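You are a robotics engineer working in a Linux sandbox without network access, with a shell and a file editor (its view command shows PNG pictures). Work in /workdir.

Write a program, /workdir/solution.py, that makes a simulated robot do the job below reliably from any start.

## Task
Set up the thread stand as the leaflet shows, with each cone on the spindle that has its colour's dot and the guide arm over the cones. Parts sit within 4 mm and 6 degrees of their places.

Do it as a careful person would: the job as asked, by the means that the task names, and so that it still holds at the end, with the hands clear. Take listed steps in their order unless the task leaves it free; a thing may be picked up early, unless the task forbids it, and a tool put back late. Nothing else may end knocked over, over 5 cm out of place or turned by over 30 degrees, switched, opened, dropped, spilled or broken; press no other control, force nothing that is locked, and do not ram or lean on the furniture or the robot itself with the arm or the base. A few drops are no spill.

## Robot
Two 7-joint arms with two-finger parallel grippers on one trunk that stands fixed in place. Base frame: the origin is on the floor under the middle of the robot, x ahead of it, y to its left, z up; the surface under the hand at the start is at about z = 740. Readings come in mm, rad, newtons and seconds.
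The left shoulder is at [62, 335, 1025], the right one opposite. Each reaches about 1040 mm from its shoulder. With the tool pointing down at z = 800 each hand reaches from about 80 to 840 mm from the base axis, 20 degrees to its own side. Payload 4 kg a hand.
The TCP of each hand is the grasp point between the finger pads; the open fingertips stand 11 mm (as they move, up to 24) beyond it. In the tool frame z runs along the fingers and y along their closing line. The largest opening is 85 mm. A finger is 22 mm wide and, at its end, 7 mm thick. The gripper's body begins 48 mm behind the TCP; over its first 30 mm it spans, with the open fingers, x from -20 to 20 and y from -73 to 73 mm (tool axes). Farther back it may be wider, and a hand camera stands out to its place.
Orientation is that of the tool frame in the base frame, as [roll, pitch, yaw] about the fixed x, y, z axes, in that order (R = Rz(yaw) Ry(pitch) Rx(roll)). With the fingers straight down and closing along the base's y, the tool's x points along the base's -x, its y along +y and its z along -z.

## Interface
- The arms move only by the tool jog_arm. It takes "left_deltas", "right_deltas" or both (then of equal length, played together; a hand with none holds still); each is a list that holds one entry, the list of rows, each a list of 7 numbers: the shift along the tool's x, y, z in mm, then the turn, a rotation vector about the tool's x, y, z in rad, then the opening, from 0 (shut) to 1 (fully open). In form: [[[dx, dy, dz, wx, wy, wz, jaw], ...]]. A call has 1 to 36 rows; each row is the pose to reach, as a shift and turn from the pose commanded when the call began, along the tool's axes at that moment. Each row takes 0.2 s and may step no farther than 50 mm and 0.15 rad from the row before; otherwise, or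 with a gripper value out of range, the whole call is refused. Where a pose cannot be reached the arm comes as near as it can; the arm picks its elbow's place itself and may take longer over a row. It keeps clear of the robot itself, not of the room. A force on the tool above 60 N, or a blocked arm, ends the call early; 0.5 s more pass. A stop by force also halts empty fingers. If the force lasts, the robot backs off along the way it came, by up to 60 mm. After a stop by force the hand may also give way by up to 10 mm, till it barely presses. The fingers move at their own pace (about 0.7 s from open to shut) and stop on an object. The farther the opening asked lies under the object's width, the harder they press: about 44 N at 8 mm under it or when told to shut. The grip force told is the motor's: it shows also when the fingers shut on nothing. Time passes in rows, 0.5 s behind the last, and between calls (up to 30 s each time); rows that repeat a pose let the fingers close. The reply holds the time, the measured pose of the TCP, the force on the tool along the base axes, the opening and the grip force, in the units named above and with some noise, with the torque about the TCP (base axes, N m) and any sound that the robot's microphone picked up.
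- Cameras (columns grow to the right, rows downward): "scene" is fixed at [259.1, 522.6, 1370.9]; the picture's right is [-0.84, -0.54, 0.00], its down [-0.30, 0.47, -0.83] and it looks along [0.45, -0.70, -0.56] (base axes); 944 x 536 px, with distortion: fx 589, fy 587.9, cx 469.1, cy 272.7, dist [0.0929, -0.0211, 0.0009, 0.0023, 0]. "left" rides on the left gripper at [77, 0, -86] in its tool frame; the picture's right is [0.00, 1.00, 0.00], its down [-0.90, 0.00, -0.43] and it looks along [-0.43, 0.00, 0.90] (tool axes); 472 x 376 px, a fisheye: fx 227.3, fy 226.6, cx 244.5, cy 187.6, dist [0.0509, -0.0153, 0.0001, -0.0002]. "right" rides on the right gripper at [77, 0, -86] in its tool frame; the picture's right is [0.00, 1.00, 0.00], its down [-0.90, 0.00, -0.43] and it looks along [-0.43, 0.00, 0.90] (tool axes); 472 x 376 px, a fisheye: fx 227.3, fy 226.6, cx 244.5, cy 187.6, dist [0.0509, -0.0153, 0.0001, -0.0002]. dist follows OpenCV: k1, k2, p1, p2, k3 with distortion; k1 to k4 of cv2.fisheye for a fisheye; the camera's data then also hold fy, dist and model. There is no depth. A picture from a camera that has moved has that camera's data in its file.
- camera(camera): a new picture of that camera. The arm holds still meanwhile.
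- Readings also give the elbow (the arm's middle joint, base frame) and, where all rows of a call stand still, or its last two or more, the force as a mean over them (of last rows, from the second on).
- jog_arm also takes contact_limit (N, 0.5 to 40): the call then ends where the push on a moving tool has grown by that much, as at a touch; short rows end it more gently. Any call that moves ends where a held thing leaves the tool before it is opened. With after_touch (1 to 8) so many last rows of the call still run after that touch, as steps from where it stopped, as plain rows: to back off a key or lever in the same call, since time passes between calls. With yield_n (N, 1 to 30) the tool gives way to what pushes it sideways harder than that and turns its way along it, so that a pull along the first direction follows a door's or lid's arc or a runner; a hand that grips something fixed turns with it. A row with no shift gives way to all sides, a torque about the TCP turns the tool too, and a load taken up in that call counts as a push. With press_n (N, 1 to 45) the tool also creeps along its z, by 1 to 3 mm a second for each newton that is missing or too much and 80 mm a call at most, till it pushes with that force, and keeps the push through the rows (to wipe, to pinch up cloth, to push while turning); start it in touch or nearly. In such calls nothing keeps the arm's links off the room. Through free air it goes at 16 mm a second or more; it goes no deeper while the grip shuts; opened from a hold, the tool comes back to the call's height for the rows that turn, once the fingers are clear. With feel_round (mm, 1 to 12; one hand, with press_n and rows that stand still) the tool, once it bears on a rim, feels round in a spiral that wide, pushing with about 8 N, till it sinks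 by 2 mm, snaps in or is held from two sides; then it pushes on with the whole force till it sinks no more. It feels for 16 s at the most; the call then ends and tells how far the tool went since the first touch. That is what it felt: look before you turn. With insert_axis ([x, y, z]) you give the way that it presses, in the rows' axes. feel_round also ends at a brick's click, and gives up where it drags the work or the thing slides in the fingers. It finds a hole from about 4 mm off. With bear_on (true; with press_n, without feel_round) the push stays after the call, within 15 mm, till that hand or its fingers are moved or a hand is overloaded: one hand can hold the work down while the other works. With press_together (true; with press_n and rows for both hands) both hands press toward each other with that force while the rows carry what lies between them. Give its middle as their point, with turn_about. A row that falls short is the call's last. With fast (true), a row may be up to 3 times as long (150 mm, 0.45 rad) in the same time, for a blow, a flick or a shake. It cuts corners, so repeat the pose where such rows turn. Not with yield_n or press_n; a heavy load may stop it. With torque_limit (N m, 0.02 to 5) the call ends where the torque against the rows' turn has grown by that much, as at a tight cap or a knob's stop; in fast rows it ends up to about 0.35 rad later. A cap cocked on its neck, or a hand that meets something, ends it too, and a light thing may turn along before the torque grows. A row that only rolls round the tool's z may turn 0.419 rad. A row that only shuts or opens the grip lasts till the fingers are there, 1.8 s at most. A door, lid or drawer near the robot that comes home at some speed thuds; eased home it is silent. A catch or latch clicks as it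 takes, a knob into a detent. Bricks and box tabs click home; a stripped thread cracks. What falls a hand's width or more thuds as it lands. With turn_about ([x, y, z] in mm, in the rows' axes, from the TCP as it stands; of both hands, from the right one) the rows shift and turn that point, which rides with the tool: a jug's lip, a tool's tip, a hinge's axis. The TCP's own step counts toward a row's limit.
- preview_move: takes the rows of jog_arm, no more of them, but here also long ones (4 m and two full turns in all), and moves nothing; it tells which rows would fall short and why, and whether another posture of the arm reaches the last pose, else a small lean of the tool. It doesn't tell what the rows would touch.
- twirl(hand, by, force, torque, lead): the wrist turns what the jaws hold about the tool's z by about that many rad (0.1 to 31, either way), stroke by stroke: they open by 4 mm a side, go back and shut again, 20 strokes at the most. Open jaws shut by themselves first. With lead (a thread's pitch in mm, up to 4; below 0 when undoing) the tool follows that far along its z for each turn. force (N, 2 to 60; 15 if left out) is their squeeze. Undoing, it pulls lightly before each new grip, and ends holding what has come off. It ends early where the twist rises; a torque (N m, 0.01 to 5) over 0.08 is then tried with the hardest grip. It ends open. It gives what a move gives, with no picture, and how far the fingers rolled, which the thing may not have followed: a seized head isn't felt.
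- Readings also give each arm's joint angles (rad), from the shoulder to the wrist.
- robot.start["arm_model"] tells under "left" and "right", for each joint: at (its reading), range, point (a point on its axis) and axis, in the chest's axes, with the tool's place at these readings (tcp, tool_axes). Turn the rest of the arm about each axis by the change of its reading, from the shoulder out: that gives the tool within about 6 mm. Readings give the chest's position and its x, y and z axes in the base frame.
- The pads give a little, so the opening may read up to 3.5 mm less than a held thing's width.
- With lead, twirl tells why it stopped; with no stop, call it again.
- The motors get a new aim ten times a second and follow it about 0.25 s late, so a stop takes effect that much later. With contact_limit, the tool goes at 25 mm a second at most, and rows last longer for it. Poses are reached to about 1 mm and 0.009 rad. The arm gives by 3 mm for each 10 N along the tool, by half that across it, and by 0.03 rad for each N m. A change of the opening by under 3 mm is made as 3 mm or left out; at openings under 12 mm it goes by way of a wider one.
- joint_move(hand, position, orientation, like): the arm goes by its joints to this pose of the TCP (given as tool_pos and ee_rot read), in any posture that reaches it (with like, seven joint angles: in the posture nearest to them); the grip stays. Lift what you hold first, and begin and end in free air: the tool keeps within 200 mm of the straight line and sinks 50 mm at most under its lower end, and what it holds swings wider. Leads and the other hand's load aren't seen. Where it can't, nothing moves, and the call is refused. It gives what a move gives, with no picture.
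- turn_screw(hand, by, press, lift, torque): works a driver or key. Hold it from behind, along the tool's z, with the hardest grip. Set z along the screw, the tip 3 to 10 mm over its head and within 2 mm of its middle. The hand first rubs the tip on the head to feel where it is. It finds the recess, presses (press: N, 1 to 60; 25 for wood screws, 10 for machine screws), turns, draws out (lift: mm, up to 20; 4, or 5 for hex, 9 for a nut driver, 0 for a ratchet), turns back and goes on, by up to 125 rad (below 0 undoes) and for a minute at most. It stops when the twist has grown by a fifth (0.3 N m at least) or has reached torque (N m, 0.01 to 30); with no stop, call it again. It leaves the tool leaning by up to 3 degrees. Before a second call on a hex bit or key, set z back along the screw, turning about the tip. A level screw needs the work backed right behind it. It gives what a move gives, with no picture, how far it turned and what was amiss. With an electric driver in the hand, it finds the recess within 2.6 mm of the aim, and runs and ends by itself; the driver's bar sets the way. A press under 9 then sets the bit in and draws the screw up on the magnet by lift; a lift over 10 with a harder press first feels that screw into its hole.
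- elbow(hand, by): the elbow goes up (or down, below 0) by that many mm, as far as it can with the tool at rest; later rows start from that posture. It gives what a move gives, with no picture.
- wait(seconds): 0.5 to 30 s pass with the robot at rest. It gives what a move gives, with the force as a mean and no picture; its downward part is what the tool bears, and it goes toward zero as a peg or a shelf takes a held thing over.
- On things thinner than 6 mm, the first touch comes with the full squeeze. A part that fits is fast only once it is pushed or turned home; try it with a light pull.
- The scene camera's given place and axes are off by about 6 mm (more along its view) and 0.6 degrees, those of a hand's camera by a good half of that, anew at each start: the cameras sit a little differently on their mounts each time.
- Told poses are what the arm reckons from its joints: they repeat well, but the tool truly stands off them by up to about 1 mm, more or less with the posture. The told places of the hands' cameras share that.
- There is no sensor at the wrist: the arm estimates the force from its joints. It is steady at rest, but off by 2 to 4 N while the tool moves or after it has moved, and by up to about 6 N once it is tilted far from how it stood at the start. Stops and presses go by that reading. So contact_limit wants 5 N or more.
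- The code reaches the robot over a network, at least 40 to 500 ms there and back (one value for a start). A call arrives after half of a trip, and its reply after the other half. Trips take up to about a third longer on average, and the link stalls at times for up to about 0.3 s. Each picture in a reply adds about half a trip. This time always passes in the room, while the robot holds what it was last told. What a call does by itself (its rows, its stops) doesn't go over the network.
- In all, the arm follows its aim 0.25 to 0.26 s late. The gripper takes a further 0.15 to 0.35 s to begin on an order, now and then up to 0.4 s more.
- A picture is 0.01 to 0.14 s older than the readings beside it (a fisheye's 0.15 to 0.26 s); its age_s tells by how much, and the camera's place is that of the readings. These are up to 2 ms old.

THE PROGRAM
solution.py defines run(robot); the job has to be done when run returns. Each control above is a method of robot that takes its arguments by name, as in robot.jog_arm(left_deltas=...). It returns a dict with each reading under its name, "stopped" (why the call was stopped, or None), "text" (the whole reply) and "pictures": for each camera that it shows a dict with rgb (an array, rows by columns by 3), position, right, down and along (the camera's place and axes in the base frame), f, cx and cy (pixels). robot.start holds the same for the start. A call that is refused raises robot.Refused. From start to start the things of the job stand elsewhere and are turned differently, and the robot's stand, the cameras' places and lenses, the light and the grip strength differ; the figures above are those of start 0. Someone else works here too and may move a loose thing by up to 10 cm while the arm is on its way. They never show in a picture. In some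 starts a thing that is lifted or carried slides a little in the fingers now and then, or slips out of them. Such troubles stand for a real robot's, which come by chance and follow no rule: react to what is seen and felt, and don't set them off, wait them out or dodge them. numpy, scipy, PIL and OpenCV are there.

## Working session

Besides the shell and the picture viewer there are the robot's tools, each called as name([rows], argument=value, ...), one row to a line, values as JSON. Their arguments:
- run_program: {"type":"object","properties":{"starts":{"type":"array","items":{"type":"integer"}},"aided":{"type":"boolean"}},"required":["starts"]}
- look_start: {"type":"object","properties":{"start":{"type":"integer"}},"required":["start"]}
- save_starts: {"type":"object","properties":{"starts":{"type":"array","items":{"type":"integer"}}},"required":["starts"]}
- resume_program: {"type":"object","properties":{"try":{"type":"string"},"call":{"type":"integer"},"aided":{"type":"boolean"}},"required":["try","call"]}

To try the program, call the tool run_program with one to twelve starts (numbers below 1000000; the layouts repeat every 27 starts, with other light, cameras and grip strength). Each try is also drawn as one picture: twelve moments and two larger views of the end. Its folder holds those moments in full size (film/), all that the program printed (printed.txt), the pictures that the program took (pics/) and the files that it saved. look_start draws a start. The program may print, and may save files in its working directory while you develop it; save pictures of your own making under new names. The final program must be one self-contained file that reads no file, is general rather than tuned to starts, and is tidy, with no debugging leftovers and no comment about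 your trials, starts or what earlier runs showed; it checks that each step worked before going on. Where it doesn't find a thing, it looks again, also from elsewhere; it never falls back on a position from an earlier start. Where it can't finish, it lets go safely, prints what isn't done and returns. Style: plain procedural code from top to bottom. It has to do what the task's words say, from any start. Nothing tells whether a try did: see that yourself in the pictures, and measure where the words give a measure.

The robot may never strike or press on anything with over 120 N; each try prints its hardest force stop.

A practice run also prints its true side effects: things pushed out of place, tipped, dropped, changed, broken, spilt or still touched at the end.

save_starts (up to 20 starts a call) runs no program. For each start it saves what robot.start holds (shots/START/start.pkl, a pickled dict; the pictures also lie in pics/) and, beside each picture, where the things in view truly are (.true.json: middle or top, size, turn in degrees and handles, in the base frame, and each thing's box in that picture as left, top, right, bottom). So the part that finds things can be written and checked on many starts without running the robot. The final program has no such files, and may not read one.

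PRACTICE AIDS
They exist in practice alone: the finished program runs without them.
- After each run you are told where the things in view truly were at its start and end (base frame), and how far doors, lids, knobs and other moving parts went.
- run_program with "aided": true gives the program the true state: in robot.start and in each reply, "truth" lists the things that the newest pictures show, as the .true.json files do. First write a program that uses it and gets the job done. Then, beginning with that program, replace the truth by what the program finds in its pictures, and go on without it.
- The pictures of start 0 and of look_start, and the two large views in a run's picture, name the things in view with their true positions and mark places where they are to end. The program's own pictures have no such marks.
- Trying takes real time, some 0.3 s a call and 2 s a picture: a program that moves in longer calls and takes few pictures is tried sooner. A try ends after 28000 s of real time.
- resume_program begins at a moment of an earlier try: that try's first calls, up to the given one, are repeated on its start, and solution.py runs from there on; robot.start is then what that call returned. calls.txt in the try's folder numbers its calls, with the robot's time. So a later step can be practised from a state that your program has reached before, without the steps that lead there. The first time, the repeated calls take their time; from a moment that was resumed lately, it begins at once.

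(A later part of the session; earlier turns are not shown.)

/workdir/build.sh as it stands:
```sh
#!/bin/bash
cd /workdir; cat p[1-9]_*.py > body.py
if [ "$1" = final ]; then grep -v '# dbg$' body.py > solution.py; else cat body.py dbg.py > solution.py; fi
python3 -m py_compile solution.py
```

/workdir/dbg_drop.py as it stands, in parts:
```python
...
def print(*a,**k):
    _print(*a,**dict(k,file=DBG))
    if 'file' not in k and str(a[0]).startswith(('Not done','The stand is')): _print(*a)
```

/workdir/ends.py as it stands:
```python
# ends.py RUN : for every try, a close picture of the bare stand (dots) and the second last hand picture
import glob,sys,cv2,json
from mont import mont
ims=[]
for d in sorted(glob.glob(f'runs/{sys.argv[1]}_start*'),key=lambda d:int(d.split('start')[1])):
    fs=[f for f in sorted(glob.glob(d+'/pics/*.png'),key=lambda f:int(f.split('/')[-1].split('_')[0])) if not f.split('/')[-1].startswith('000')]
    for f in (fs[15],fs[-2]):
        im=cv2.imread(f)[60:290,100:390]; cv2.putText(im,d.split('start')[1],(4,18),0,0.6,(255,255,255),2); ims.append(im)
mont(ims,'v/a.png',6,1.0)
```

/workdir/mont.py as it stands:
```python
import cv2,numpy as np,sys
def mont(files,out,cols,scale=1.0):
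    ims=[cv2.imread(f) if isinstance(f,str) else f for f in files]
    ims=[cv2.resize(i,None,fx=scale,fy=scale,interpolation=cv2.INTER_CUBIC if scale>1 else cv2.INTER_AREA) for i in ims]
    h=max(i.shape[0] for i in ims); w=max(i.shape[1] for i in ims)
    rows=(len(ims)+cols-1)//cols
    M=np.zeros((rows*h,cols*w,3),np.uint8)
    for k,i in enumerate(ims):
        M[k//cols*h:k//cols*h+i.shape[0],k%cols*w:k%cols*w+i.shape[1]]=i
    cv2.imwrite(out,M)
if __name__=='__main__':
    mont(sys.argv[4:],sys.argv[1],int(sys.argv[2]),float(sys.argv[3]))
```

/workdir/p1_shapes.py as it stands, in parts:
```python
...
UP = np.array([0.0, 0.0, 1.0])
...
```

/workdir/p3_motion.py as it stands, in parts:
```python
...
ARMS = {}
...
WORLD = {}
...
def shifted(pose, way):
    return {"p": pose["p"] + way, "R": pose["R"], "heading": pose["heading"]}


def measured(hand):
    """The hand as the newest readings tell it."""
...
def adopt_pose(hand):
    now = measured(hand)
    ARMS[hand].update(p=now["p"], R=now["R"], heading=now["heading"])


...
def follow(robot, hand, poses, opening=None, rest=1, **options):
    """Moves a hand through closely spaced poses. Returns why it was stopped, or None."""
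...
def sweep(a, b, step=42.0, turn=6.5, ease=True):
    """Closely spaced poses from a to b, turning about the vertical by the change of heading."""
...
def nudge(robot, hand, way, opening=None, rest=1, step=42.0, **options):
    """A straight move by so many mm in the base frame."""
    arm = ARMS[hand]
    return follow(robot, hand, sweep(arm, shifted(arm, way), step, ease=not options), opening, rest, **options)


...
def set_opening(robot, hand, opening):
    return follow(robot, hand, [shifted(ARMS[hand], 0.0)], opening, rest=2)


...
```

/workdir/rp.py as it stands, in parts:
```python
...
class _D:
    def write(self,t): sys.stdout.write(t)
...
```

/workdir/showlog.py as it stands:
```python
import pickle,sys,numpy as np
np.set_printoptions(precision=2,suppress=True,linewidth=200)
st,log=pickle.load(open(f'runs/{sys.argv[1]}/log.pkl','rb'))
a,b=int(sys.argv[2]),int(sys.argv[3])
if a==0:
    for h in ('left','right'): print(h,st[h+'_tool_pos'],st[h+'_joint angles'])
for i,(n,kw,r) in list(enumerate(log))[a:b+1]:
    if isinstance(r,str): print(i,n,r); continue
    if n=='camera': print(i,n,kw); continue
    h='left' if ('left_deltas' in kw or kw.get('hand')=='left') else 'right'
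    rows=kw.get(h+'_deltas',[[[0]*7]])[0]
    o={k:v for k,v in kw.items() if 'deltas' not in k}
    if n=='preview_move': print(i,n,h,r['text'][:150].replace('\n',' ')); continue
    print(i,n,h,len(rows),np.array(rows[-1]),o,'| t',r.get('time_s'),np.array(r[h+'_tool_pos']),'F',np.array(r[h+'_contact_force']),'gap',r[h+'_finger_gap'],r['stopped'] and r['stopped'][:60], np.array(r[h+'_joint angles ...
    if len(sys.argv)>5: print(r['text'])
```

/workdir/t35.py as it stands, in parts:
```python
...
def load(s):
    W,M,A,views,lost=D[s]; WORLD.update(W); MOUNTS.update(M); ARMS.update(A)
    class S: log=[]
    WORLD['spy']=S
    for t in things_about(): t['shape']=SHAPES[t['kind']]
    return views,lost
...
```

```bash
cd /workdir && python3 - <<'E'
import pickle,glob,json,numpy as np
np.set_printoptions(precision=2,suppress=True)
for d in sorted(glob.glob('runs/015_start*')+glob.glob('runs/014_start*')):
    st,log=pickle.load(open(d+'/log.pkl','rb')); S=None; out=[]
    for i,(n,k,r) in enumerate(log):
        if isinstance(r,dict) and r.get('truth') and n=='camera':
            T={t['name']:t for t in r['truth']}; S=T.get('stand base',S)
            if 'square mast' in T and abs(T['square mast']['centre'][2]-858)<1.5:
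                a=np.radians(S['yaw']); R=np.array([[np.cos(a),np.sin(a)],[-np.sin(a),np.cos(a)]])
                L=lambda t:(*(R@(np.array(t['centre'][:2])-S['centre'][:2])).round(1).tolist(),t['tilt'])
                g=T.get('guide arm'); cur=(L(T['square mast']),L(g) if g and abs(g['centre'][2]-948)<3 else None)
                if not out or cur!=out[-1]: out.append(cur)
    if out: print(d[-11:],out)
E
```

```text
014_start60 [((-0.4, 47.5, 0), None), ((0.3, 45.4, 1), (-0.0, 14.1, 3))]
015_start64 [((1.2, 47.5, 180), None), ((0.5, 45.4, 179), (0.3, 14.1, 3))]
015_start65 [((0.0, 48.0, 180), None), ((0.0, 46.0, 179), (0.0, 14.0, 3))]
015_start66 [((0.2, 48.2, 0), None), ((0.0, 46.2, 1), (0.3, 15.0, 3))]
015_start69 [((0.3, 49.0, 0), None), ((-0.6, 47.0, 1), (-0.5, 15.0, 3))]
015_start70 [((0.0, 48.0, 0), None), ((0.0, 46.0, 1), (0.0, 14.0, 3))]
015_start71 [((-0.7, 48.0, 0), None), ((-0.6, 46.0, 1), (-0.5, 14.0, 3))]
```

```bash
cd /workdir && cp solution.py old/final_018.py; python3 showlog.py 017_start101 300 322 | grep -v preview | cut -c1-170; tail -22 runs/017_start101/detail.txt | cut -c1-170
```

```text
300 jog_arm left 28 [148.83 292.33  90.47  -0.6    0.79   1.21   1.  ] {} | t 578.0 [599.1 157.  939.2] F [ 0.3 -0.1  0. ] gap 85.0 None 
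301 camera {'camera': 'left'}
303 jog_arm left 26 [101.53 162.84  85.11   0.97  -0.15  -0.88   1.  ] {} | t 585.8 [475.   -9.4 968.7] F [ 0.4  1.5 -1.4] gap 85.0 None 
304 camera {'camera': 'left'}
305 camera {'camera': 'right'}
306 jog_arm right 4 [-1.41 -0.51  2.51 -0.01  0.01 -0.01  0.09] {} | t 588.7 [ 643.6  -15.6 1000.9] F [0.4 2.2 0.3] gap 21.8 None 
307 jog_arm right 3 [0.55 0.04 0.13 0.   0.   0.   0.09] {} | t 590.0 [ 643.   -14.5 1001.3] F [0.8 2.2 0.1] gap 21.8 None 
308 jog_arm right 3 [-0.63  0.62  0.13  0.    0.    0.    0.09] {} | t 591.2 [ 644.8  -15.4 1000.4] F [0.3 1.7 0.2] gap 21.8 None 
309 jog_arm right 3 [ 0.57 -1.15 -0.42  0.    0.    0.    0.09] {} | t 592.4 [ 643.4  -14.7 1001.3] F [0.9 1.3 0.1] gap 21.8 None 
310 jog_arm right 17 [-11.8   -0.63  32.23   0.     0.     0.     0.09] {'contact_limit': 7.0} | t 596.5 [643.2 -14.4 973.3] F [0.7 1.6 6.7] gap 21.8 None 
311 jog_arm right 3 [0.   0.   0.   0.   0.   0.   0.45] {} | t 598.7 [643.2 -14.6 973.4] F [ 0.5  1.9 -1.5] gap 38.2 None 
312 jog_arm right 6 [ 13.03   0.54 -35.04   0.     0.     0.     0.45] {} | t 600.5 [ 643.   -14.3 1004.7] F [0.7 0.5 0.7] gap 38.2 None 
313 camera {'camera': 'right'}
315 jog_arm left 20 [  23.1  -459.16  -61.34   -0.     -0.75   -0.      1.  ] {} | t 605.8 [ 449.9  449.8 1029.9] F [0.  0.7 1.2] gap 85.0 None 
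316 joint_move left 1 [0 0 0 0 0 0 0] {'hand': 'left', 'position': [450.0, 450.0, 1030.0], 'orientation': [3.141592653589793, 0.0, 0.0], 'like': [-0.18, 0.25, 0.0, 1.65, 
318 jog_arm right 28 [ 17.11 -15.17 -63.55  -0.65  -0.02   1.81   1.  ] {} | t 616.8 [ 626.9  -21.  1069.7] F [ 0.7  1.1 -0.5] gap 85.0 None 
319 camera {'camera': 'right'}
321 jog_arm right 23 [-36.7  -32.77 -13.36   0.6    0.    -1.64   1.  ] {} | t 622.5 [ 600.4   22.7 1069.4] F [0.2 0.4 0.6] gap 85.0 None 
322 camera {'camera': 'right'}
   gap 21.8 29.9 [-0.08  0.16  1.  ] [0.3, 1.2, 0.6]
   hold [-0.71 -0.2   0.37] [0.45 0.42 0.36] 0.86 285 21.8 293
   hold [ 1.27 -0.08  0.29] [ 0.32 -0.16  0.06] 0.96 290 21.8 297
   stand [ 1.99  0.91 -0.33] 0.15 0.94 170
   lined 3.9 [-0.06 -0.03  0.24] [ 0.21 -0.1   0.17]
   hold [-0.43  0.22  0.15] [ 0.24 -0.09  0.1 ] 0.98 291 21.8 305
   stand [0.27 0.09 0.05] 0.14 0.98 172
   together 3 [np.float64(0.89), np.float64(0.99), np.float64(0.71)] [array([ 0.1, -0.1, -0. ])] [array([ 596.,  183., 1056.]), array([ 472.,   -6., 1092.]), array([ 641.
   hold [ 0.07  0.11 -0.18] [ 0.2  -0.24 -0.03] 0.89 1177 21.8 305
   stand [-0.04 -0.03 -0.16] -0.07 0.99 629
   lined 1.15 [ 0.23 -0.34 -0.33] [ 0.08 -0.34  0.07]
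   lowered -0.63 [0.7, 1.6, 6.7]
   stand [-0.19 -0.42  0.02] -0.04 0.85 111
   seen guide [  0.29  44.52 194.06] [ 0.96  0.6  -0.09] 0.97 379 313
   stand [-0.1   0.33  0.18] 0.05 0.93 329
   seen cone [ 85.44 -14.38  22.44] [ 0.4  -0.01 -0.  ] 0.73 300 322
   tone 1.0
   seen cone [  0.21 -14.54  22.65] [-0.16 -0.19 -0.  ] 0.92 202 322
   tone 1.0
   seen cone [-86.05 -14.    22.91] [-0.08  0.24 -0.  ] 0.88 306 322
   tone 1.0
   seen guide [  0.38  44.91 193.94] [0.64 0.59 0.  ] 0.88 1004 322
```

```bash
cd /workdir && cat > ex3.py <<'E'


def run(robot):
    np.set_printoptions(precision=1, suppress=True)
    WORLD["reply"] = robot.start; h = "right"
    ARMS[h] = {"heading": 0.0, "opening": 8.0, "load": None}; adopt_pose(h)
    Y = np.array([1.0, 0, 0]); p0 = ARMS[h]["p"].copy(); arm = ARMS[h]
    def tell(tag):
        T = {t["name"]: t for t in robot.camera(camera=h)["truth"]}
        print(tag, (measured(h)["p"] - p0), WORLD["reply"][h + "_contact_force"], [(T[n]["centre"], T[n]["tilt"]) for n in ("square mast", "guide arm") if n in T], T.get("stand base", {}).get("centre"))
    def go(y, z, **o):
        follow(robot, h, sweep(arm, dict(arm, p=p0 + y * Y + z * UP), 1.5), rest=3, **o)
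    tell("start")
    for k, (back, end) in enumerate(((6, 0.0), (7, -1.0), (7, 2.0))):
        go(0, 3); go(back, 3); tell("back")
        go(end, 3); go(end, 1.0); tell("return")
        set_opening(robot, h, 38.0); tell("open")
        WORLD["reply"] = robot.wait(seconds=25); tell("later")
        go(-2, 1.0); set_opening(robot, h, 8.0)
E
cat p1_shapes.py p2_vision.py p3_motion.py ex3.py > solution.py; python3 -m py_compile solution.py; sed -n 309,312p runs/017_start101/calls.txt
```

```text
309 591.2 s jog_arm
310 592.4 s jog_arm
311 596.5 s jog_arm
312 598.7 s jog_arm
```

resume_program(try="017_start101", call=311, aided=true)

```text
start 101: the program ran to its end; ended at 720 s after 37 calls; force stops 0; side effects: cone arm is still touched; picture: runs/019_start101/film.png
truly, at the start (base frame, mm): stand base middle [596.0, -9.0, 784.0], turned -90.0 degrees; cone dish middle [432.0, 237.0, 745.0], turned 161.0 degrees; cone holder middle [689.0, 357.0, 761.0], turned -143.0 degrees; cone dish middle [384.0, -28.0, 745.0], turned 158.0 degrees; cone holder middle [734.0, -1.0, 761.0], turned 176.0 degrees; cone dish middle [665.0, 253.0, 745.0], turned 5.0 degrees; cone holder middle [453.0, 340.0, 761.0], turned 47.0 degrees; overlock cone middle [511.0, -254.0, 795.0], turned 179.0 degrees; overlock cone middle [723.0, 90.0, 795.0], turned -87.0 degrees; overlock cone middle [611.0, -284.0, 795.0], turned 135.0 degrees; square mast middle [493.0, 80.0, 746.0], turned 142.0 degrees; guide arm middle [780.0, -271.0, 753.0], turned 147.0 degrees; roll spindle middle [530.0, 450.0, 767.0], turned 90.0 degrees; roll spindle middle [610.0, 450.0, 767.0], turned 90.0 degrees; spindle block middle [610.0, 450.0, 749.0], turned -90.0 degrees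; roll spindle middle [690.0, 450.0, 767.0], turned 90.0 degrees
truly, at the end (base frame, mm): stand base middle [596.0, -9.0, 784.0], turned -90.0 degrees; cone dish middle [582.0, -94.0, 763.0], turned -171.0 degrees; cone holder middle [582.0, -9.0, 783.0], turned -152.0 degrees; cone dish middle [581.0, 75.0, 763.0], turned 162.0 degrees; cone dish middle [582.0, -9.0, 763.0], turned -8.0 degrees; cone holder middle [581.0, 76.0, 783.0], turned 50.0 degrees; overlock cone middle [582.0, 76.0, 817.0], turned -174.0 degrees; overlock cone middle [582.0, -9.0, 817.0], turned -86.0 degrees; overlock cone middle [582.0, -95.0, 817.0], turned 134.0 degrees; square mast middle [643.0, -9.0, 858.0], turned -89.0 degrees; guide arm middle [612.0, -10.0, 948.0], turned -89.0 degrees; thread stand leaflet middle [884.0, 100.0, 873.0], turned -90.0 degrees
start [0. 0. 0.] [0.7, 1.6, 6.7] [([644.0, -9.0, 858.0], 0), ([614.0, -9.0, 948.0], 1)] [596.0, -9.0, 784.0]
back [ 5.7 -0.3  0.4] [-1.5, 1.4, 0.6] [([646.0, -9.0, 858.0], 2), ([619.0, -9.0, 949.0], 0)] [596.0, -9.0, 784.0]
return [0.9 0.6 0.9] [0.6, 0.7, 0.4] [([644.0, -9.0, 858.0], 0), ([614.0, -9.0, 949.0], 1)] [596.0, -9.0, 784.0]
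open [ 0.7  0.6 -0.2] [0.8, 0.7, 0.8] [([642.0, -9.0, 858.0], 1), ([610.0, -9.0, 948.0], 3)] [596.0, -9.0, 784.0]
later [ 0.7  0.7 -0.1] [0.6, 0.7, 0.7] [([642.0, -9.0, 858.0], 1), ([610.0, -9.0, 948.0], 3)] [596.0, -9.0, 784.0]
back [6.1 0.4 2. ] [-1.1, 0.4, 0.4] [([646.0, -9.0, 859.0], 2), ([620.0, -10.0, 950.0], 1)] [596.0, -9.0, 784.0]
return [-0.4  1.1  0.6] [0.7, 0.9, 0.1] [([643.0, -9.0, 858.0], 0), ([613.0, -10.0, 949.0], 1)] [596.0, -9.0, 784.0]
open [-0.4  1.1  0.6] [0.8, 0.8, 0.2] [([642.0, -9.0, 858.0], 1), ([610.0, -10.0, 948.0], 3)] [596.0, -9.0, 784.0]
later [-0.4  1.1  0.6] [0.9, 0.8, 0.1] [([642.0, -9.0, 858.0], 1), ([610.0, -10.0, 948.0], 3)] [596.0, -9.0, 784.0]
back [6.2 0.4 2. ] [-1.8, 1.9, 0.6] [([646.0, -9.0, 860.0], 2), ([620.0, -10.0, 950.0], 1)] [596.0, -9.0, 784.0]
return [2.1 0.2 0.5] [-0.3, 1.8, 2.7] [([645.0, -9.0, 858.0], 0), ([616.0, -10.0, 949.0], 2)] [596.0, -9.0, 784.0]
open [2.6 0.5 0.6] [-0.6, 1.8, 2.0] [([642.0, -9.0, 858.0], 1), ([610.0, -10.0, 948.0], 3)] [596.0, -9.0, 784.0]
later [2.6 0.5 0.5] [-0.3, 1.7, 2.1] [([642.0, -9.0, 858.0], 1), ([610.0, -10.0, 948.0], 3)] [596.0, -9.0, 784.0]
```

```bash
cd /workdir && python3 - <<'E'
s=open('ex3.py').read(); s=s[:s.index('    tell("start")')]
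s+='''    tell("start")
    down = (arm["R"].T @ -UP).tolist()
    for force in (20.0, 33.0):
        follow(robot, h, [shifted(arm, 0.0)] * 18, press_n=force, insert_axis=down, bear_on=True); tell("press %d" % force)
        print([l for l in WORLD["reply"]["text"].split("\\n") if "heard" in l or "press" in l][:2])
    set_opening(robot, h, 38.0); adopt_pose(h); tell("open")
    nudge(robot, h, 50 * UP); tell("clear")
'''
open('ex4.py','w').write(s)
E
cat p1_shapes.py p2_vision.py p3_motion.py ex4.py > solution.py; python3 -m py_compile solution.py
```

```text
(no output)
```

resume_program(try="017_start101", call=311, aided=true)

```text
start 101: the program ran to its end; ended at 610 s after 9 calls; force stops 0; side effects: none; picture: runs/020_start101/film.png
truly, at the start (base frame, mm): stand base middle [596.0, -9.0, 784.0], turned -90.0 degrees; cone dish middle [432.0, 237.0, 745.0], turned 161.0 degrees; cone holder middle [689.0, 357.0, 761.0], turned -143.0 degrees; cone dish middle [384.0, -28.0, 745.0], turned 158.0 degrees; cone holder middle [734.0, -1.0, 761.0], turned 176.0 degrees; cone dish middle [665.0, 253.0, 745.0], turned 5.0 degrees; cone holder middle [453.0, 340.0, 761.0], turned 47.0 degrees; overlock cone middle [511.0, -254.0, 795.0], turned 179.0 degrees; overlock cone middle [723.0, 90.0, 795.0], turned -87.0 degrees; overlock cone middle [611.0, -284.0, 795.0], turned 135.0 degrees; square mast middle [493.0, 80.0, 746.0], turned 142.0 degrees; guide arm middle [780.0, -271.0, 753.0], turned 147.0 degrees; roll spindle middle [530.0, 450.0, 767.0], turned 90.0 degrees; roll spindle middle [610.0, 450.0, 767.0], turned 90.0 degrees; spindle block middle [610.0, 450.0, 749.0], turned -90.0 degrees; roll spindle middle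 [690.0, 450.0, 767.0], turned 90.0 degrees
truly, at the end (base frame, mm): stand base middle [596.0, -9.0, 784.0], turned -90.0 degrees; cone dish middle [582.0, -94.0, 763.0], turned -171.0 degrees; cone dish middle [581.0, 75.0, 763.0], turned 162.0 degrees; cone dish middle [582.0, -9.0, 763.0], turned -8.0 degrees; overlock cone middle [582.0, 76.0, 817.0], turned -174.0 degrees; overlock cone middle [582.0, -9.0, 817.0], turned -86.0 degrees; overlock cone middle [582.0, -95.0, 817.0], turned 134.0 degrees; square mast middle [642.0, -9.0, 858.0], turned -90.0 degrees; guide arm middle [610.0, -8.0, 948.0], turned -90.0 degrees; thread stand leaflet middle [884.0, 100.0, 873.0], turned -90.0 degrees
start [0. 0. 0.] [0.7, 1.6, 6.7] [([644.0, -9.0, 858.0], 0), ([614.0, -9.0, 948.0], 1)] [596.0, -9.0, 784.0]
press 20 [ 1.3  1.1 -0.2] [0.1, 1.4, 19.4] [([644.0, -8.0, 858.0], 1), ([615.0, -8.0, 948.0], 1)] [596.0, -9.0, 784.0]
['right_still pressing with: 20']
press 33 [ 2.4  2.1 -2.4] [-0.5, 1.5, 32.2] [([645.0, -8.0, 858.0], 1), ([616.0, -7.0, 948.0], 1)] [596.0, -9.0, 784.0]
['right_still pressing with: 33']
open [ -0.4   1.4 -16.5] [-4.5, 0.1, 18.0] [([647.0, -10.0, 858.0], 2), ([621.0, -12.0, 949.0], 1)] [596.0, -9.0, 784.0]
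clear [ 0.1 -0.7 20.2] [0.2, 1.7, -0.3] [([642.0, -9.0, 858.0], 1), ([610.0, -8.0, 948.0], 3)] [596.0, -9.0, 784.0]
```

```bash
cd /workdir && ./build.sh final && md5sum solution.py old/final_018.py
```

```text
d7b9d3fe20fd85bb2ccdd399fffcfebf  solution.py
d7b9d3fe20fd85bb2ccdd399fffcfebf  old/final_018.py
```

run_program(starts=[124,125,126,127,128,129,130,131,132,133,134,135])

```text
start 124: the program ran to its end; ended at 813 s after 404 calls; force stops 0; side effects: none; picture: runs/021_start124/film.png
truly, at the start (base frame, mm): stand base middle [673.0, -98.0, 784.0], turned -90.0 degrees; cone dish middle [573.0, 176.0, 745.0], turned 106.0 degrees; cone holder middle [688.0, 84.0, 761.0], turned -115.0 degrees; cone dish middle [722.0, 155.0, 745.0], turned -86.0 degrees; cone holder middle [450.0, -47.0, 761.0], turned 5.0 degrees; cone dish middle [802.0, -73.0, 745.0], turned -68.0 degrees; cone holder middle [600.0, 91.0, 761.0], turned -65.0 degrees; overlock cone middle [665.0, -506.0, 795.0], turned 111.0 degrees; overlock cone middle [847.0, -253.0, 795.0], turned 33.0 degrees; overlock cone middle [685.0, -310.0, 795.0], turned 109.0 degrees; square mast middle [539.0, -91.0, 746.0], turned 163.0 degrees; guide arm middle [828.0, -430.0, 753.0], turned 85.0 degrees; roll spindle middle [630.0, 350.0, 767.0], turned 90.0 degrees
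truly, at the end (base frame, mm): stand base middle [673.0, -98.0, 784.0], turned -90.0 degrees; cone dish middle [659.0, -99.0, 763.0], turned 139.0 degrees; cone dish middle [659.0, -13.0, 763.0], turned -67.0 degrees; cone dish middle [660.0, -183.0, 763.0], turned -112.0 degrees; overlock cone middle [658.0, -14.0, 817.0], turned 112.0 degrees; overlock cone middle [659.0, -99.0, 817.0], turned 62.0 degrees; overlock cone middle [660.0, -184.0, 817.0], turned 103.0 degrees; square mast middle [719.0, -98.0, 858.0], turned 0.0 degrees; guide arm middle [687.0, -98.0, 948.0], turned -90.0 degrees; guide bar middle [587.0, 550.0, 746.0], turned -90.0 degrees; roll spindle middle [630.0, 350.0, 767.0], turned 90.0 degrees; dispenser base middle [687.0, 550.0, 771.0], turned -90.0 degrees; roll spindle middle [710.0, 350.0, 767.0], turned 90.0 degrees; spindle block middle [710.0, 350.0, 749.0], turned -90.0 degrees; roll spindle middle [790.0, 350.0, 767.0], turned 90.0 degrees; label roll middle [630.0, 755.0, 768.0], turned 10.0 degrees
Setback: stopped in row 5 (right hand): the held thing left the tool; the commanded pose is now the measured one
Setback: stopped in row 4 (right hand): the held thing left the tool; the commanded pose is now the measured one
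Setback: stopped in row 7 (right hand): the held thing left the tool; the commanded pose is now the measured one
The stand is set up.

start 125: the program ran to its end; ended at 648 s after 338 calls; force stops 0; side effects: none; picture: runs/021_start125/film.png
truly, at the start (base frame, mm): stand base middle [676.0, 26.0, 784.0], turned -92.0 degrees; cone dish middle [794.0, 235.0, 745.0], turned -119.0 degrees; cone holder middle [813.0, 422.0, 761.0], turned -179.0 degrees; cone dish middle [511.0, 1.0, 745.0], turned -162.0 degrees; cone holder middle [705.0, 384.0, 761.0], turned -9.0 degrees; cone dish middle [488.0, 217.0, 745.0], turned -46.0 degrees; cone holder middle [580.0, 223.0, 761.0], turned 8.0 degrees; overlock cone middle [690.0, -320.0, 795.0], turned 31.0 degrees; overlock cone middle [453.0, 116.0, 795.0], turned -98.0 degrees; overlock cone middle [520.0, -90.0, 795.0], turned -178.0 degrees; square mast middle [575.0, 33.0, 746.0], turned 140.0 degrees; guide arm middle [914.0, -208.0, 753.0], turned -35.0 degrees
truly, at the end (base frame, mm): stand base middle [676.0, 26.0, 784.0], turned -92.0 degrees; cone dish middle [662.0, 26.0, 763.0], turned -115.0 degrees; cone dish middle [664.0, 111.0, 763.0], turned -149.0 degrees; cone dish middle [659.0, -59.0, 763.0], turned -42.0 degrees; overlock cone middle [664.0, 111.0, 817.0], turned 42.0 degrees; overlock cone middle [661.0, 27.0, 817.0], turned -102.0 degrees; overlock cone middle [659.0, -59.0, 817.0], turned 176.0 degrees; square mast middle [722.0, 25.0, 858.0], turned -92.0 degrees; guide arm middle [690.0, 25.0, 948.0], turned -92.0 degrees; folded teal t-shirt middle [536.0, -664.0, 770.0], turned -89.0 degrees; folded teal t-shirt middle [542.0, -658.0, 750.0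], turned -91.0 degrees; roll spindle middle [710.0, 500.0, 767.0], turned 90.0 degrees; spindle block middle [710.0, 500.0, 749.0], turned -90.0 degrees; roll spindle middle [790.0, 500.0, 767.0], turned 90.0 degrees
The stand is set up.

start 126: the program ran to its end; ended at 600 s after 320 calls; force stops 0; side effects: none; picture: runs/021_start126/film.png
truly, at the start (base frame, mm): stand base middle [575.0, -111.0, 784.0], turned -89.0 degrees; cone dish middle [602.0, 109.0, 745.0], turned -55.0 degrees; cone holder middle [398.0, 199.0, 761.0], turned 16.0 degrees; cone dish middle [357.0, -83.0, 745.0], turned 9.0 degrees; cone holder middle [682.0, 246.0, 761.0], turned 127.0 degrees; cone dish middle [406.0, 80.0, 745.0], turned -38.0 degrees; cone holder middle [524.0, 139.0, 761.0], turned 102.0 degrees; overlock cone middle [865.0, -251.0, 795.0], turned 101.0 degrees; overlock cone middle [622.0, -304.0, 795.0], turned -63.0 degrees; overlock cone middle [414.0, -248.0, 795.0], turned -110.0 degrees; square mast middle [461.0, -98.0, 746.0], turned 135.0 degrees; guide arm middle [748.0, -375.0, 753.0], turned -85.0 degrees; roll spindle middle [530.0, 350.0, 767.0], turned 90.0 degrees; roll spindle middle [610.0, 350.0, 767.0], turned 90.0 degrees
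truly, at the end (base frame, mm): stand base middle [575.0, -111.0, 784.0], turned -89.0 degrees; cone dish middle [562.0, -111.0, 763.0], turned -39.0 degrees; cone dish middle [563.0, -196.0, 763.0], turned 10.0 degrees; cone dish middle [561.0, -26.0, 763.0], turned -35.0 degrees; overlock cone middle [561.0, -25.0, 817.0], turned 82.0 degrees; overlock cone middle [563.0, -111.0, 817.0], turned -60.0 degrees; overlock cone middle [563.0, -196.0, 817.0], turned -111.0 degrees; square mast middle [621.0, -110.0, 858.0], turned 91.0 degrees; guide arm middle [590.0, -110.0, 948.0], turned -89.0 degrees; roll spindle middle [530.0, 350.0, 767.0], turned 90.0 degrees; guide bar middle [487.0, 550.0, 746.0], turned -90.0 degrees; roll spindle middle [610.0, 350.0, 767.0], turned 90.0 degrees; dispenser base middle [587.0, 550.0, 771.0], turned -90.0 degrees; spindle block middle [610.0, 350.0, 749.0], turned -90.0 degrees; roll spindle middle [690.0, 350.0, 767.0], turned 90.0 degrees; label roll middle [530.0, 755.0, 768.0], turned 10.0 degrees
The stand is set up.

start 127: the program ran to its end; ended at 714 s after 357 calls; force stops 0; side effects: none; picture: runs/021_start127/film.png
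truly, at the start (base frame, mm): stand base middle [742.0, -141.0, 784.0], turned 83.0 degrees; cone dish middle [517.0, 32.0, 745.0], turned -45.0 degrees; cone holder middle [618.0, 122.0, 761.0], turned -86.0 degrees; cone dish middle [769.0, 165.0, 745.0], turned 118.0 degrees; cone holder middle [787.0, 82.0, 761.0], turned -159.0 degrees; cone dish middle [533.0, 200.0, 745.0], turned 118.0 degrees; cone holder middle [695.0, 30.0, 761.0], turned -9.0 degrees; overlock cone middle [507.0, -236.0, 795.0], turned 133.0 degrees; overlock cone middle [582.0, -341.0, 795.0], turned -27.0 degrees; overlock cone middle [779.0, -418.0, 795.0], turned -144.0 degrees; square mast middle [611.0, -135.0, 746.0], turned 152.0 degrees; guide arm middle [727.0, -576.0, 753.0], turned -158.0 degrees; roll spindle middle [630.0, 300.0, 767.0], turned 90.0 degrees; roll spindle middle [710.0, 300.0, 767.0], turned 90.0 degrees; spindle block middle [710.0, 300.0, 749.0], turned -90.0 degrees
truly, at the end (base frame, mm): stand base middle [742.0, -141.0, 784.0], turned 83.0 degrees; cone dish middle [756.0, -142.0, 763.0], turned -39.0 degrees; cone dish middle [766.0, -58.0, 763.0], turned 120.0 degrees; cone dish middle [746.0, -226.0, 763.0], turned 113.0 degrees; overlock cone middle [747.0, -226.0, 817.0], turned 136.0 degrees; overlock cone middle [756.0, -142.0, 817.0], turned -33.0 degrees; overlock cone middle [766.0, -58.0, 817.0], turned -124.0 degrees; square mast middle [696.0, -135.0, 858.0], turned 83.0 degrees; guide arm middle [728.0, -139.0, 948.0], turned 83.0 degrees; guide bar middle [587.0, 500.0, 746.0], turned -90.0 degrees; roll spindle middle [630.0, 300.0, 767.0], turned 90.0 degrees; dispenser base middle [687.0, 500.0, 771.0], turned -90.0 degrees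; roll spindle middle [710.0, 300.0, 767.0], turned 90.0 degrees; label roll middle [630.0, 705.0, 768.0], turned 10.0 degrees; spindle block middle [710.0, 300.0, 749.0], turned -90.0 degrees; label roll middle [710.0, 705.0, 768.0], turned -90.0 degrees
A dish is no longer where it was.
Setback: something has been moved
The stand is set up.

start 128: the program ran to its end; ended at 724 s after 333 calls; force stops 0; side effects: none; picture: runs/021_start128/film.png
truly, at the start (base frame, mm): stand base middle [596.0, -10.0, 784.0], turned -90.0 degrees; cone dish middle [432.0, 237.0, 745.0], turned 161.0 degrees; cone holder middle [689.0, 357.0, 761.0], turned -143.0 degrees; cone dish middle [384.0, -28.0, 745.0], turned 158.0 degrees; cone holder middle [734.0, -1.0, 761.0], turned 176.0 degrees; cone dish middle [665.0, 252.0, 745.0], turned 5.0 degrees; cone holder middle [453.0, 340.0, 761.0], turned 47.0 degrees; overlock cone middle [511.0, -254.0, 795.0], turned 179.0 degrees; overlock cone middle [723.0, 89.0, 795.0], turned -87.0 degrees; overlock cone middle [611.0, -284.0, 795.0], turned 135.0 degrees; square mast middle [493.0, 80.0, 746.0], turned 142.0 degrees; guide arm middle [780.0, -272.0, 753.0], turned 147.0 degrees; roll spindle middle [530.0, 450.0, 767.0], turned 90.0 degrees; roll spindle middle [610.0, 450.0, 767.0], turned 90.0 degrees; spindle block middle [610.0, 450.0, 749.0], turned -90.0 degrees; roll spindle middle [690.0, 450.0, 767.0], turned 90.0 degrees
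truly, at the end (base frame, mm): stand base middle [596.0, -10.0, 784.0], turned -90.0 degrees; cone dish middle [583.0, -95.0, 763.0], turned -166.0 degrees; cone dish middle [582.0, 76.0, 763.0], turned 164.0 degrees; cone dish middle [582.0, -10.0, 763.0], turned -11.0 degrees; overlock cone middle [582.0, 75.0, 817.0], turned -174.0 degrees; overlock cone middle [582.0, -9.0, 817.0], turned -86.0 degrees; overlock cone middle [583.0, -94.0, 817.0], turned 134.0 degrees; square mast middle [642.0, -10.0, 858.0], turned -90.0 degrees; guide arm middle [610.0, -10.0, 948.0], turned -90.0 degrees; roll spindle middle [530.0, 450.0, 767.0], turned 90.0 degrees; roll spindle middle [610.0, 450.0, 767.0], turned 90.0 degrees; spindle block middle [610.0, 450.0, 749.0], turned -90.0 degrees; guide bar middle [487.0, 650.0, 746.0], turned -90.0 degrees; roll spindle middle [690.0, 450.0, 767.0], turned 90.0 degrees; folded teal t-shirt middle [436.0, -714.0, 770.0], turned -89.0 degrees; dispenser base middle [588.0, 650.0, 771.0], turned -90.0 degrees
The stand is set up.

start 129: the program ran to its end; ended at 635 s after 339 calls; force stops 0; side effects: none; picture: runs/021_start129/film.png
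truly, at the start (base frame, mm): stand base middle [631.0, -123.0, 784.0], turned -89.0 degrees; cone dish middle [401.0, -158.0, 745.0], turned -174.0 degrees; cone holder middle [726.0, 255.0, 761.0], turned -119.0 degrees; cone dish middle [430.0, -56.0, 745.0], turned -105.0 degrees; cone holder middle [599.0, 204.0, 761.0], turned -139.0 degrees; cone dish middle [562.0, 95.0, 745.0], turned 114.0 degrees; cone holder middle [451.0, 176.0, 761.0], turned 86.0 degrees; overlock cone middle [555.0, -383.0, 795.0], turned -21.0 degrees; overlock cone middle [487.0, -252.0, 795.0], turned 122.0 degrees; overlock cone middle [657.0, -325.0, 795.0], turned -101.0 degrees; square mast middle [526.0, -89.0, 746.0], turned 137.0 degrees; guide arm middle [819.0, -393.0, 753.0], turned -25.0 degrees; roll spindle middle [580.0, 350.0, 767.0], turned 90.0 degrees; roll spindle middle [660.0, 350.0, 767.0], turned 90.0 degrees; spindle block middle [660.0, 350.0, 749.0], turned -90.0 degrees
truly, at the end (base frame, mm): stand base middle [631.0, -123.0, 784.0], turned -89.0 degrees; cone dish middle [617.0, -39.0, 763.0], turned 177.0 degrees; cone dish middle [618.0, -208.0, 763.0], turned -118.0 degrees; cone dish middle [618.0, -123.0, 763.0], turned 110.0 degrees; overlock cone middle [616.0, -38.0, 817.0], turned -15.0 degrees; overlock cone middle [618.0, -124.0, 817.0], turned 128.0 degrees; overlock cone middle [619.0, -209.0, 817.0], turned -96.0 degrees; square mast middle [677.0, -122.0, 858.0], turned 91.0 degrees; guide arm middle [646.0, -122.0, 948.0], turned -89.0 degrees; guide bar middle [537.0, 550.0, 746.0], turned -90.0 degrees; roll spindle middle [660.0, 350.0, 767.0], turned 90.0 degrees; dispenser base middle [637.0, 550.0, 771.0], turned -90.0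 degrees; spindle block middle [660.0, 350.0, 749.0], turned -90.0 degrees; roll spindle middle [740.0, 350.0, 767.0], turned 90.0 degrees; label roll middle [580.0, 755.0, 768.0], turned 10.0 degrees; folded teal t-shirt middle [486.0, -814.0, 770.0], turned -89.0 degrees
A dish is no longer where it was.
Setback: something has been moved
The stand is set up.

start 130: the program ran to its end; ended at 601 s after 315 calls; force stops 0; side effects: none; picture: runs/021_start130/film.png
truly, at the start (base frame, mm): stand base middle [626.0, 42.0, 784.0], turned -89.0 degrees; cone dish middle [752.0, 245.0, 745.0], turned -77.0 degrees; cone holder middle [642.0, 268.0, 761.0], turned 140.0 degrees; cone dish middle [425.0, 13.0, 745.0], turned 139.0 degrees; cone holder middle [458.0, 210.0, 761.0], turned -154.0 degrees; cone dish middle [764.0, 101.0, 745.0], turned 91.0 degrees; cone holder middle [679.0, 386.0, 761.0], turned 125.0 degrees; overlock cone middle [773.0, -244.0, 795.0], turned -131.0 degrees; overlock cone middle [765.0, -41.0, 795.0], turned -35.0 degrees; overlock cone middle [596.0, -222.0, 795.0], turned -20.0 degrees; square mast middle [535.0, 0.0, 746.0], turned 141.0 degrees; guide arm middle [583.0, -351.0, 753.0], turned -160.0 degrees; roll spindle middle [580.0, 450.0, 767.0], turned 90.0 degrees; roll spindle middle [660.0, 450.0, 767.0], turned 90.0 degrees; spindle block middle [660.0, 450.0, 749.0], turned -90.0 degrees
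truly, at the end (base frame, mm): stand base middle [626.0, 42.0, 784.0], turned -89.0 degrees; cone dish middle [612.0, 42.0, 763.0], turned -76.0 degrees; cone dish middle [609.0, 126.0, 763.0], turned 124.0 degrees; cone dish middle [614.0, -43.0, 763.0], turned 88.0 degrees; cone holder middle [614.0, -43.0, 783.0], turned 120.0 degrees; overlock cone middle [609.0, 126.0, 817.0], turned -133.0 degrees; overlock cone middle [611.0, 41.0, 817.0], turned -23.0 degrees; overlock cone middle [613.0, -43.0, 817.0], turned -16.0 degrees; square mast middle [672.0, 43.0, 858.0], turned 91.0 degrees; guide arm middle [640.0, 42.0, 948.0], turned -89.0 degrees; roll spindle middle [580.0, 450.0, 767.0], turned 90.0 degrees; roll spindle middle [660.0, 450.0, 767.0], turned 90.0 degrees; spindle block middle [660.0, 450.0, 749.0], turned -90.0 degrees; guide bar middle [537.0, 650.0, 746.0], turned -90.0 degrees; folded teal t-shirt middle [486.0, -714.0, 770.0], turned -89.0 degrees; folded teal t-shirt middle [491.0, -709.0, 750.0], turned -91.0 degrees
The stand is set up.

start 131: the program ran to its end; ended at 630 s after 325 calls; force stops 0; side effects: none; picture: runs/021_start131/film.png
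truly, at the start (base frame, mm): stand base middle [639.0, 35.0, 784.0], turned -5.0 degrees; cone dish middle [404.0, 275.0, 745.0], turned 23.0 degrees; cone holder middle [740.0, 202.0, 761.0], turned 13.0 degrees; cone dish middle [618.0, 205.0, 745.0], turned -110.0 degrees; cone holder middle [493.0, 340.0, 761.0], turned 59.0 degrees; cone dish middle [626.0, 300.0, 745.0], turned 30.0 degrees; cone holder middle [679.0, 380.0, 761.0], turned -19.0 degrees; overlock cone middle [353.0, -30.0, 795.0], turned -155.0 degrees; overlock cone middle [497.0, 227.0, 795.0], turned -37.0 degrees; overlock cone middle [472.0, -303.0, 795.0], turned -108.0 degrees; square mast middle [477.0, 73.0, 746.0], turned 138.0 degrees; guide arm middle [636.0, -192.0, 753.0], turned 167.0 degrees; roll spindle middle [530.0, 500.0, 767.0], turned 90.0 degrees; roll spindle middle [610.0, 500.0, 767.0], turned 90.0 degrees; spindle block middle [610.0, 500.0, 749.0], turned -90.0 degrees; roll spindle middle [690.0, 500.0, 767.0], turned 90.0 degrees
truly, at the end (base frame, mm): stand base middle [639.0, 35.0, 784.0], turned -5.0 degrees; cone dish middle [723.0, 14.0, 763.0], turned 67.0 degrees; cone dish middle [638.0, 21.0, 763.0], turned -107.0 degrees; cone dish middle [553.0, 28.0, 763.0], turned 19.0 degrees; overlock cone middle [554.0, 29.0, 817.0], turned -158.0 degrees; overlock cone middle [638.0, 21.0, 817.0], turned -44.0 degrees; overlock cone middle [723.0, 15.0, 817.0], turned -133.0 degrees; square mast middle [643.0, 81.0, 858.0], turned -95.0 degrees; guide arm middle [641.0, 50.0, 948.0], turned -5.0 degrees; roll spindle middle [530.0, 500.0, 767.0], turned 90.0 degrees; roll spindle middle [610.0, 500.0, 767.0], turned 90.0 degrees; spindle block middle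 [610.0, 500.0, 749.0], turned -90.0 degrees; folded teal t-shirt middle [436.0, -664.0, 770.0], turned -89.0 degrees; folded teal t-shirt middle [442.0, -658.0, 750.0], turned -91.0 degrees; roll spindle middle [690.0, 500.0, 767.0], turned 90.0 degrees; guide bar middle [487.0, 700.0, 746.0], turned -90.0 degrees
The stand is set up.

start 132: the program ran to its end; ended at 657 s after 321 calls; force stops 0; side effects: none; picture: runs/021_start132/film.png
truly, at the start (base frame, mm): stand base middle [603.0, -49.0, 784.0], turned 93.0 degrees; cone dish middle [416.0, -36.0, 745.0], turned -91.0 degrees; cone holder middle [721.0, -166.0, 761.0], turned -31.0 degrees; cone dish middle [384.0, -158.0, 745.0], turned -106.0 degrees; cone holder middle [794.0, 251.0, 761.0], turned 34.0 degrees; cone dish middle [616.0, 274.0, 745.0], turned 176.0 degrees; cone holder middle [599.0, 200.0, 761.0], turned -160.0 degrees; overlock cone middle [434.0, -446.0, 795.0], turned -79.0 degrees; overlock cone middle [580.0, -303.0, 795.0], turned -7.0 degrees; overlock cone middle [469.0, -355.0, 795.0], turned 46.0 degrees; square mast middle [492.0, -150.0, 746.0], turned 140.0 degrees; guide arm middle [754.0, -400.0, 753.0], turned 112.0 degrees; roll spindle middle [530.0, 350.0, 767.0], turned 90.0 degrees; roll spindle middle [610.0, 350.0, 767.0], turned 90.0 degrees; spindle block middle [610.0, 350.0, 749.0], turned -90.0 degrees; roll spindle middle [690.0, 350.0, 767.0], turned 90.0 degrees
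truly, at the end (base frame, mm): stand base middle [603.0, -49.0, 784.0], turned 93.0 degrees; cone dish middle [612.0, 37.0, 763.0], turned -92.0 degrees; cone dish middle [617.0, -48.0, 763.0], turned -102.0 degrees; cone dish middle [621.0, -133.0, 763.0], turned 172.0 degrees; overlock cone middle [623.0, -133.0, 817.0], turned -82.0 degrees; overlock cone middle [616.0, -48.0, 817.0], turned -11.0 degrees; overlock cone middle [611.0, 37.0, 817.0], turned 39.0 degrees; square mast middle [557.0, -52.0, 858.0], turned 93.0 degrees; guide arm middle [588.0, -50.0, 948.0], turned 93.0 degrees; roll spindle middle [530.0, 350.0, 767.0], turned 90.0 degrees; guide bar middle [487.0, 550.0, 746.0], turned -90.0 degrees; roll spindle middle [610.0, 350.0, 767.0], turned 90.0 degrees; dispenser base middle [587.0, 550.0, 771.0], turned -90.0 degrees; spindle block middle [610.0, 350.0, 749.0], turned -90.0 degrees; roll spindle middle [690.0, 350.0, 767.0], turned 90.0 degrees; label roll middle [530.0, 755.0, 768.0], turned 10.0 degrees
The stand is set up.

start 133: the program ran to its end; ended at 653 s after 310 calls; force stops 0; side effects: none; picture: runs/021_start133/film.png
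truly, at the start (base frame, mm): stand base middle [599.0, -50.0, 784.0], turned -90.0 degrees; cone dish middle [661.0, 184.0, 745.0], turned 32.0 degrees; cone holder middle [547.0, 278.0, 761.0], turned 126.0 degrees; cone dish middle [541.0, 196.0, 745.0], turned -35.0 degrees; cone holder middle [718.0, 5.0, 761.0], turned 131.0 degrees; cone dish middle [624.0, 289.0, 745.0], turned 172.0 degrees; cone holder middle [723.0, 337.0, 761.0], turned 173.0 degrees; overlock cone middle [541.0, -392.0, 795.0], turned -130.0 degrees; overlock cone middle [477.0, -257.0, 795.0], turned -36.0 degrees; overlock cone middle [717.0, -145.0, 795.0], turned 20.0 degrees; square mast middle [442.0, -45.0, 746.0], turned 156.0 degrees; guide arm middle [826.0, -305.0, 753.0], turned 105.0 degrees; roll spindle middle [530.0, 400.0, 767.0], turned 90.0 degrees; roll spindle middle [610.0, 400.0, 767.0], turned 90.0 degrees; spindle block middle [610.0, 400.0, 749.0], turned -90.0 degrees; roll spindle middle [690.0, 400.0, 767.0], turned 90.0 degrees
truly, at the end (base frame, mm): stand base middle [599.0, -50.0, 784.0], turned -90.0 degrees; cone dish middle [585.0, -50.0, 763.0], turned 29.0 degrees; cone dish middle [585.0, 35.0, 763.0], turned -29.0 degrees; cone dish middle [585.0, -135.0, 763.0], turned 85.0 degrees; overlock cone middle [585.0, 35.0, 817.0], turned -124.0 degrees; overlock cone middle [586.0, -50.0, 817.0], turned -35.0 degrees; overlock cone middle [585.0, -135.0, 817.0], turned 23.0 degrees; square mast middle [645.0, -50.0, 858.0], turned 90.0 degrees; guide arm middle [613.0, -50.0, 948.0], turned -90.0 degrees; roll spindle middle [530.0, 400.0, 767.0], turned 90.0 degrees; roll spindle middle [610.0, 400.0, 767.0], turned 90.0 degrees; guide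 bar middle [487.0, 600.0, 746.0], turned -90.0 degrees; spindle block middle [610.0, 400.0, 749.0], turned -90.0 degrees; dispenser base middle [588.0, 600.0, 771.0], turned -90.0 degrees; roll spindle middle [690.0, 400.0, 767.0], turned 90.0 degrees; folded teal t-shirt middle [436.0, -764.0, 770.0], turned -89.0 degrees
The stand is set up.

start 134: the program ran to its end; ended at 749 s after 338 calls; force stops 0; side effects: none; picture: runs/021_start134/film.png
truly, at the start (base frame, mm): stand base middle [585.0, -154.0, 784.0], turned -87.0 degrees; cone dish middle [397.0, 92.0, 745.0], turned 158.0 degrees; cone holder middle [395.0, -65.0, 761.0], turned -61.0 degrees; cone dish middle [555.0, 172.0, 745.0], turned 129.0 degrees; cone holder middle [625.0, 64.0, 761.0], turned -56.0 degrees; cone dish middle [717.0, -162.0, 745.0], turned -20.0 degrees; cone holder middle [629.0, 244.0, 761.0], turned 177.0 degrees; overlock cone middle [439.0, -458.0, 795.0], turned 165.0 degrees; overlock cone middle [532.0, -391.0, 795.0], turned 81.0 degrees; overlock cone middle [379.0, -220.0, 795.0], turned 25.0 degrees; square mast middle [480.0, -126.0, 746.0], turned 146.0 degrees; guide arm middle [735.0, -441.0, 753.0], turned -149.0 degrees; roll spindle middle [530.0, 300.0, 767.0], turned 90.0 degrees; roll spindle middle [610.0, 300.0, 767.0], turned 90.0 degrees; spindle block middle [610.0, 300.0, 749.0], turned -90.0 degrees; roll spindle middle [690.0, 300.0, 767.0], turned 90.0 degrees
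truly, at the end (base frame, mm): stand base middle [585.0, -154.0, 784.0], turned -87.0 degrees; cone dish middle [575.0, -239.0, 763.0], turned 130.0 degrees; cone dish middle [566.0, -69.0, 763.0], turned 136.0 degrees; cone dish middle [571.0, -154.0, 763.0], turned -46.0 degrees; overlock cone middle [567.0, -69.0, 817.0], turned 165.0 degrees; overlock cone middle [572.0, -154.0, 817.0], turned 83.0 degrees; overlock cone middle [576.0, -239.0, 817.0], turned 22.0 degrees; square mast middle [631.0, -151.0, 858.0], turned -87.0 degrees; guide arm middle [599.0, -153.0, 948.0], turned -87.0 degrees; guide bar middle [487.0, 500.0, 746.0], turned -90.0 degrees; roll spindle middle [530.0, 300.0, 767.0], turned 90.0 degrees; dispenser base middle [587.0, 500.0, 771.0], turned -90.0 degrees; roll spindle middle [610.0, 300.0, 767.0], turned 90.0 degrees; spindle block middle [610.0, 300.0, 749.0], turned -90.0 degrees; label roll middle [530.0, 705.0, 768.0], turned 10.0 degrees; roll spindle middle [690.0, 300.0, 767.0], turned 90.0 degrees
The stand is set up.

start 135: the program ran to its end; ended at 634 s after 334 calls; force stops 0; side effects: none; picture: runs/021_start135/film.png
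truly, at the start (base frame, mm): stand base middle [676.0, -178.0, 784.0], turned -88.0 degrees; cone dish middle [660.0, 23.0, 745.0], turned 147.0 degrees; cone holder middle [565.0, -25.0, 761.0], turned -32.0 degrees; cone dish middle [598.0, 139.0, 745.0], turned -11.0 degrees; cone holder middle [760.0, 8.0, 761.0], turned 138.0 degrees; cone dish middle [730.0, 214.0, 745.0], turned -88.0 degrees; cone holder middle [766.0, 142.0, 761.0], turned -95.0 degrees; overlock cone middle [509.0, -347.0, 795.0], turned 178.0 degrees; overlock cone middle [505.0, -259.0, 795.0], turned -95.0 degrees; overlock cone middle [680.0, -563.0, 795.0], turned -141.0 degrees; square mast middle [572.0, -169.0, 746.0], turned 142.0 degrees; guide arm middle [872.0, -359.0, 753.0], turned -163.0 degrees; roll spindle middle [630.0, 300.0, 767.0], turned 90.0 degrees; roll spindle middle [710.0, 300.0, 767.0], turned 90.0 degrees
truly, at the end (base frame, mm): stand base middle [676.0, -178.0, 784.0], turned -88.0 degrees; cone dish middle [662.0, -179.0, 763.0], turned 152.0 degrees; cone dish middle [660.0, -94.0, 763.0], turned -4.0 degrees; cone dish middle [665.0, -264.0, 763.0], turned -87.0 degrees; overlock cone middle [661.0, -94.0, 817.0], turned 177.0 degrees; overlock cone middle [663.0, -179.0, 817.0], turned -89.0 degrees; overlock cone middle [665.0, -264.0, 817.0], turned -134.0 degrees; square mast middle [722.0, -177.0, 858.0], turned 92.0 degrees; guide arm middle [691.0, -178.0, 948.0], turned -88.0 degrees; guide bar middle [587.0, 500.0, 746.0], turned -90.0 degrees; roll spindle middle [630.0, 300.0, 767.0], turned 90.0 degrees; dispenser base middle [687.0, 500.0, 771.0], turned -90.0 degrees; roll spindle middle [710.0, 300.0, 767.0], turned 90.0 degrees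; label roll middle [630.0, 705.0, 768.0], turned 10.0 degrees; spindle block middle [710.0, 300.0, 749.0], turned -90.0 degrees; label roll middle [710.0, 705.0, 768.0], turned -90.0 degrees
A holder is no longer where it was.
Setback: something has been moved
The stand is set up.
```

```bash
cd /workdir; python3 ends.py 021; cp v/a.png v/b.png; python3 - <<'E'
import glob,cv2,json,numpy as np
from mont import mont
ims=[]
for d in sorted(glob.glob('runs/018_start*')+glob.glob('runs/021_start*')):
    fs=[f for f in sorted(glob.glob(d+'/pics/*.png'),key=lambda f:int(f.split('/')[-1].split('_')[0])) if not f.split('/')[-1].startswith('000')]
    for k in range(40,len(fs)):
        h=cv2.cvtColor(cv2.imread(fs[k])[190:290,215:275],cv2.COLOR_BGR2HSV).astype(int)
        if (((h[...,0]>19)&(h[...,0]<90)|(h[...,0]>150))&(h[...,1]>95)).mean()>0.4: break
    im=cv2.imread(fs[k-1])[60:330,20:460]; cv2.putText(im,d.split('start')[1],(4,22),0,0.8,(255,255,255),2); ims.append(im)
mont(ims,'v/a.png',6,0.62)
E
grep -c "left the tool" runs/018_start*/printed.txt runs/021_start*/printed.txt | grep -v ':0'; grep -l -E "has been moved|stand is not where" runs/018_start*/printed.txt runs/021_start*/printed.txt | wc -l; md5sum solution.py runs/018_start112/solution.py runs/021_start135/solution.py
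```

```text
runs/018_start116/printed.txt:1
runs/018_start118/printed.txt:1
runs/018_start119/printed.txt:1
runs/018_start123/printed.txt:1
runs/021_start124/printed.txt:3
7
d7b9d3fe20fd85bb2ccdd399fffcfebf  solution.py
d7b9d3fe20fd85bb2ccdd399fffcfebf  runs/018_start112/solution.py
d7b9d3fe20fd85bb2ccdd399fffcfebf  runs/021_start135/solution.py
```

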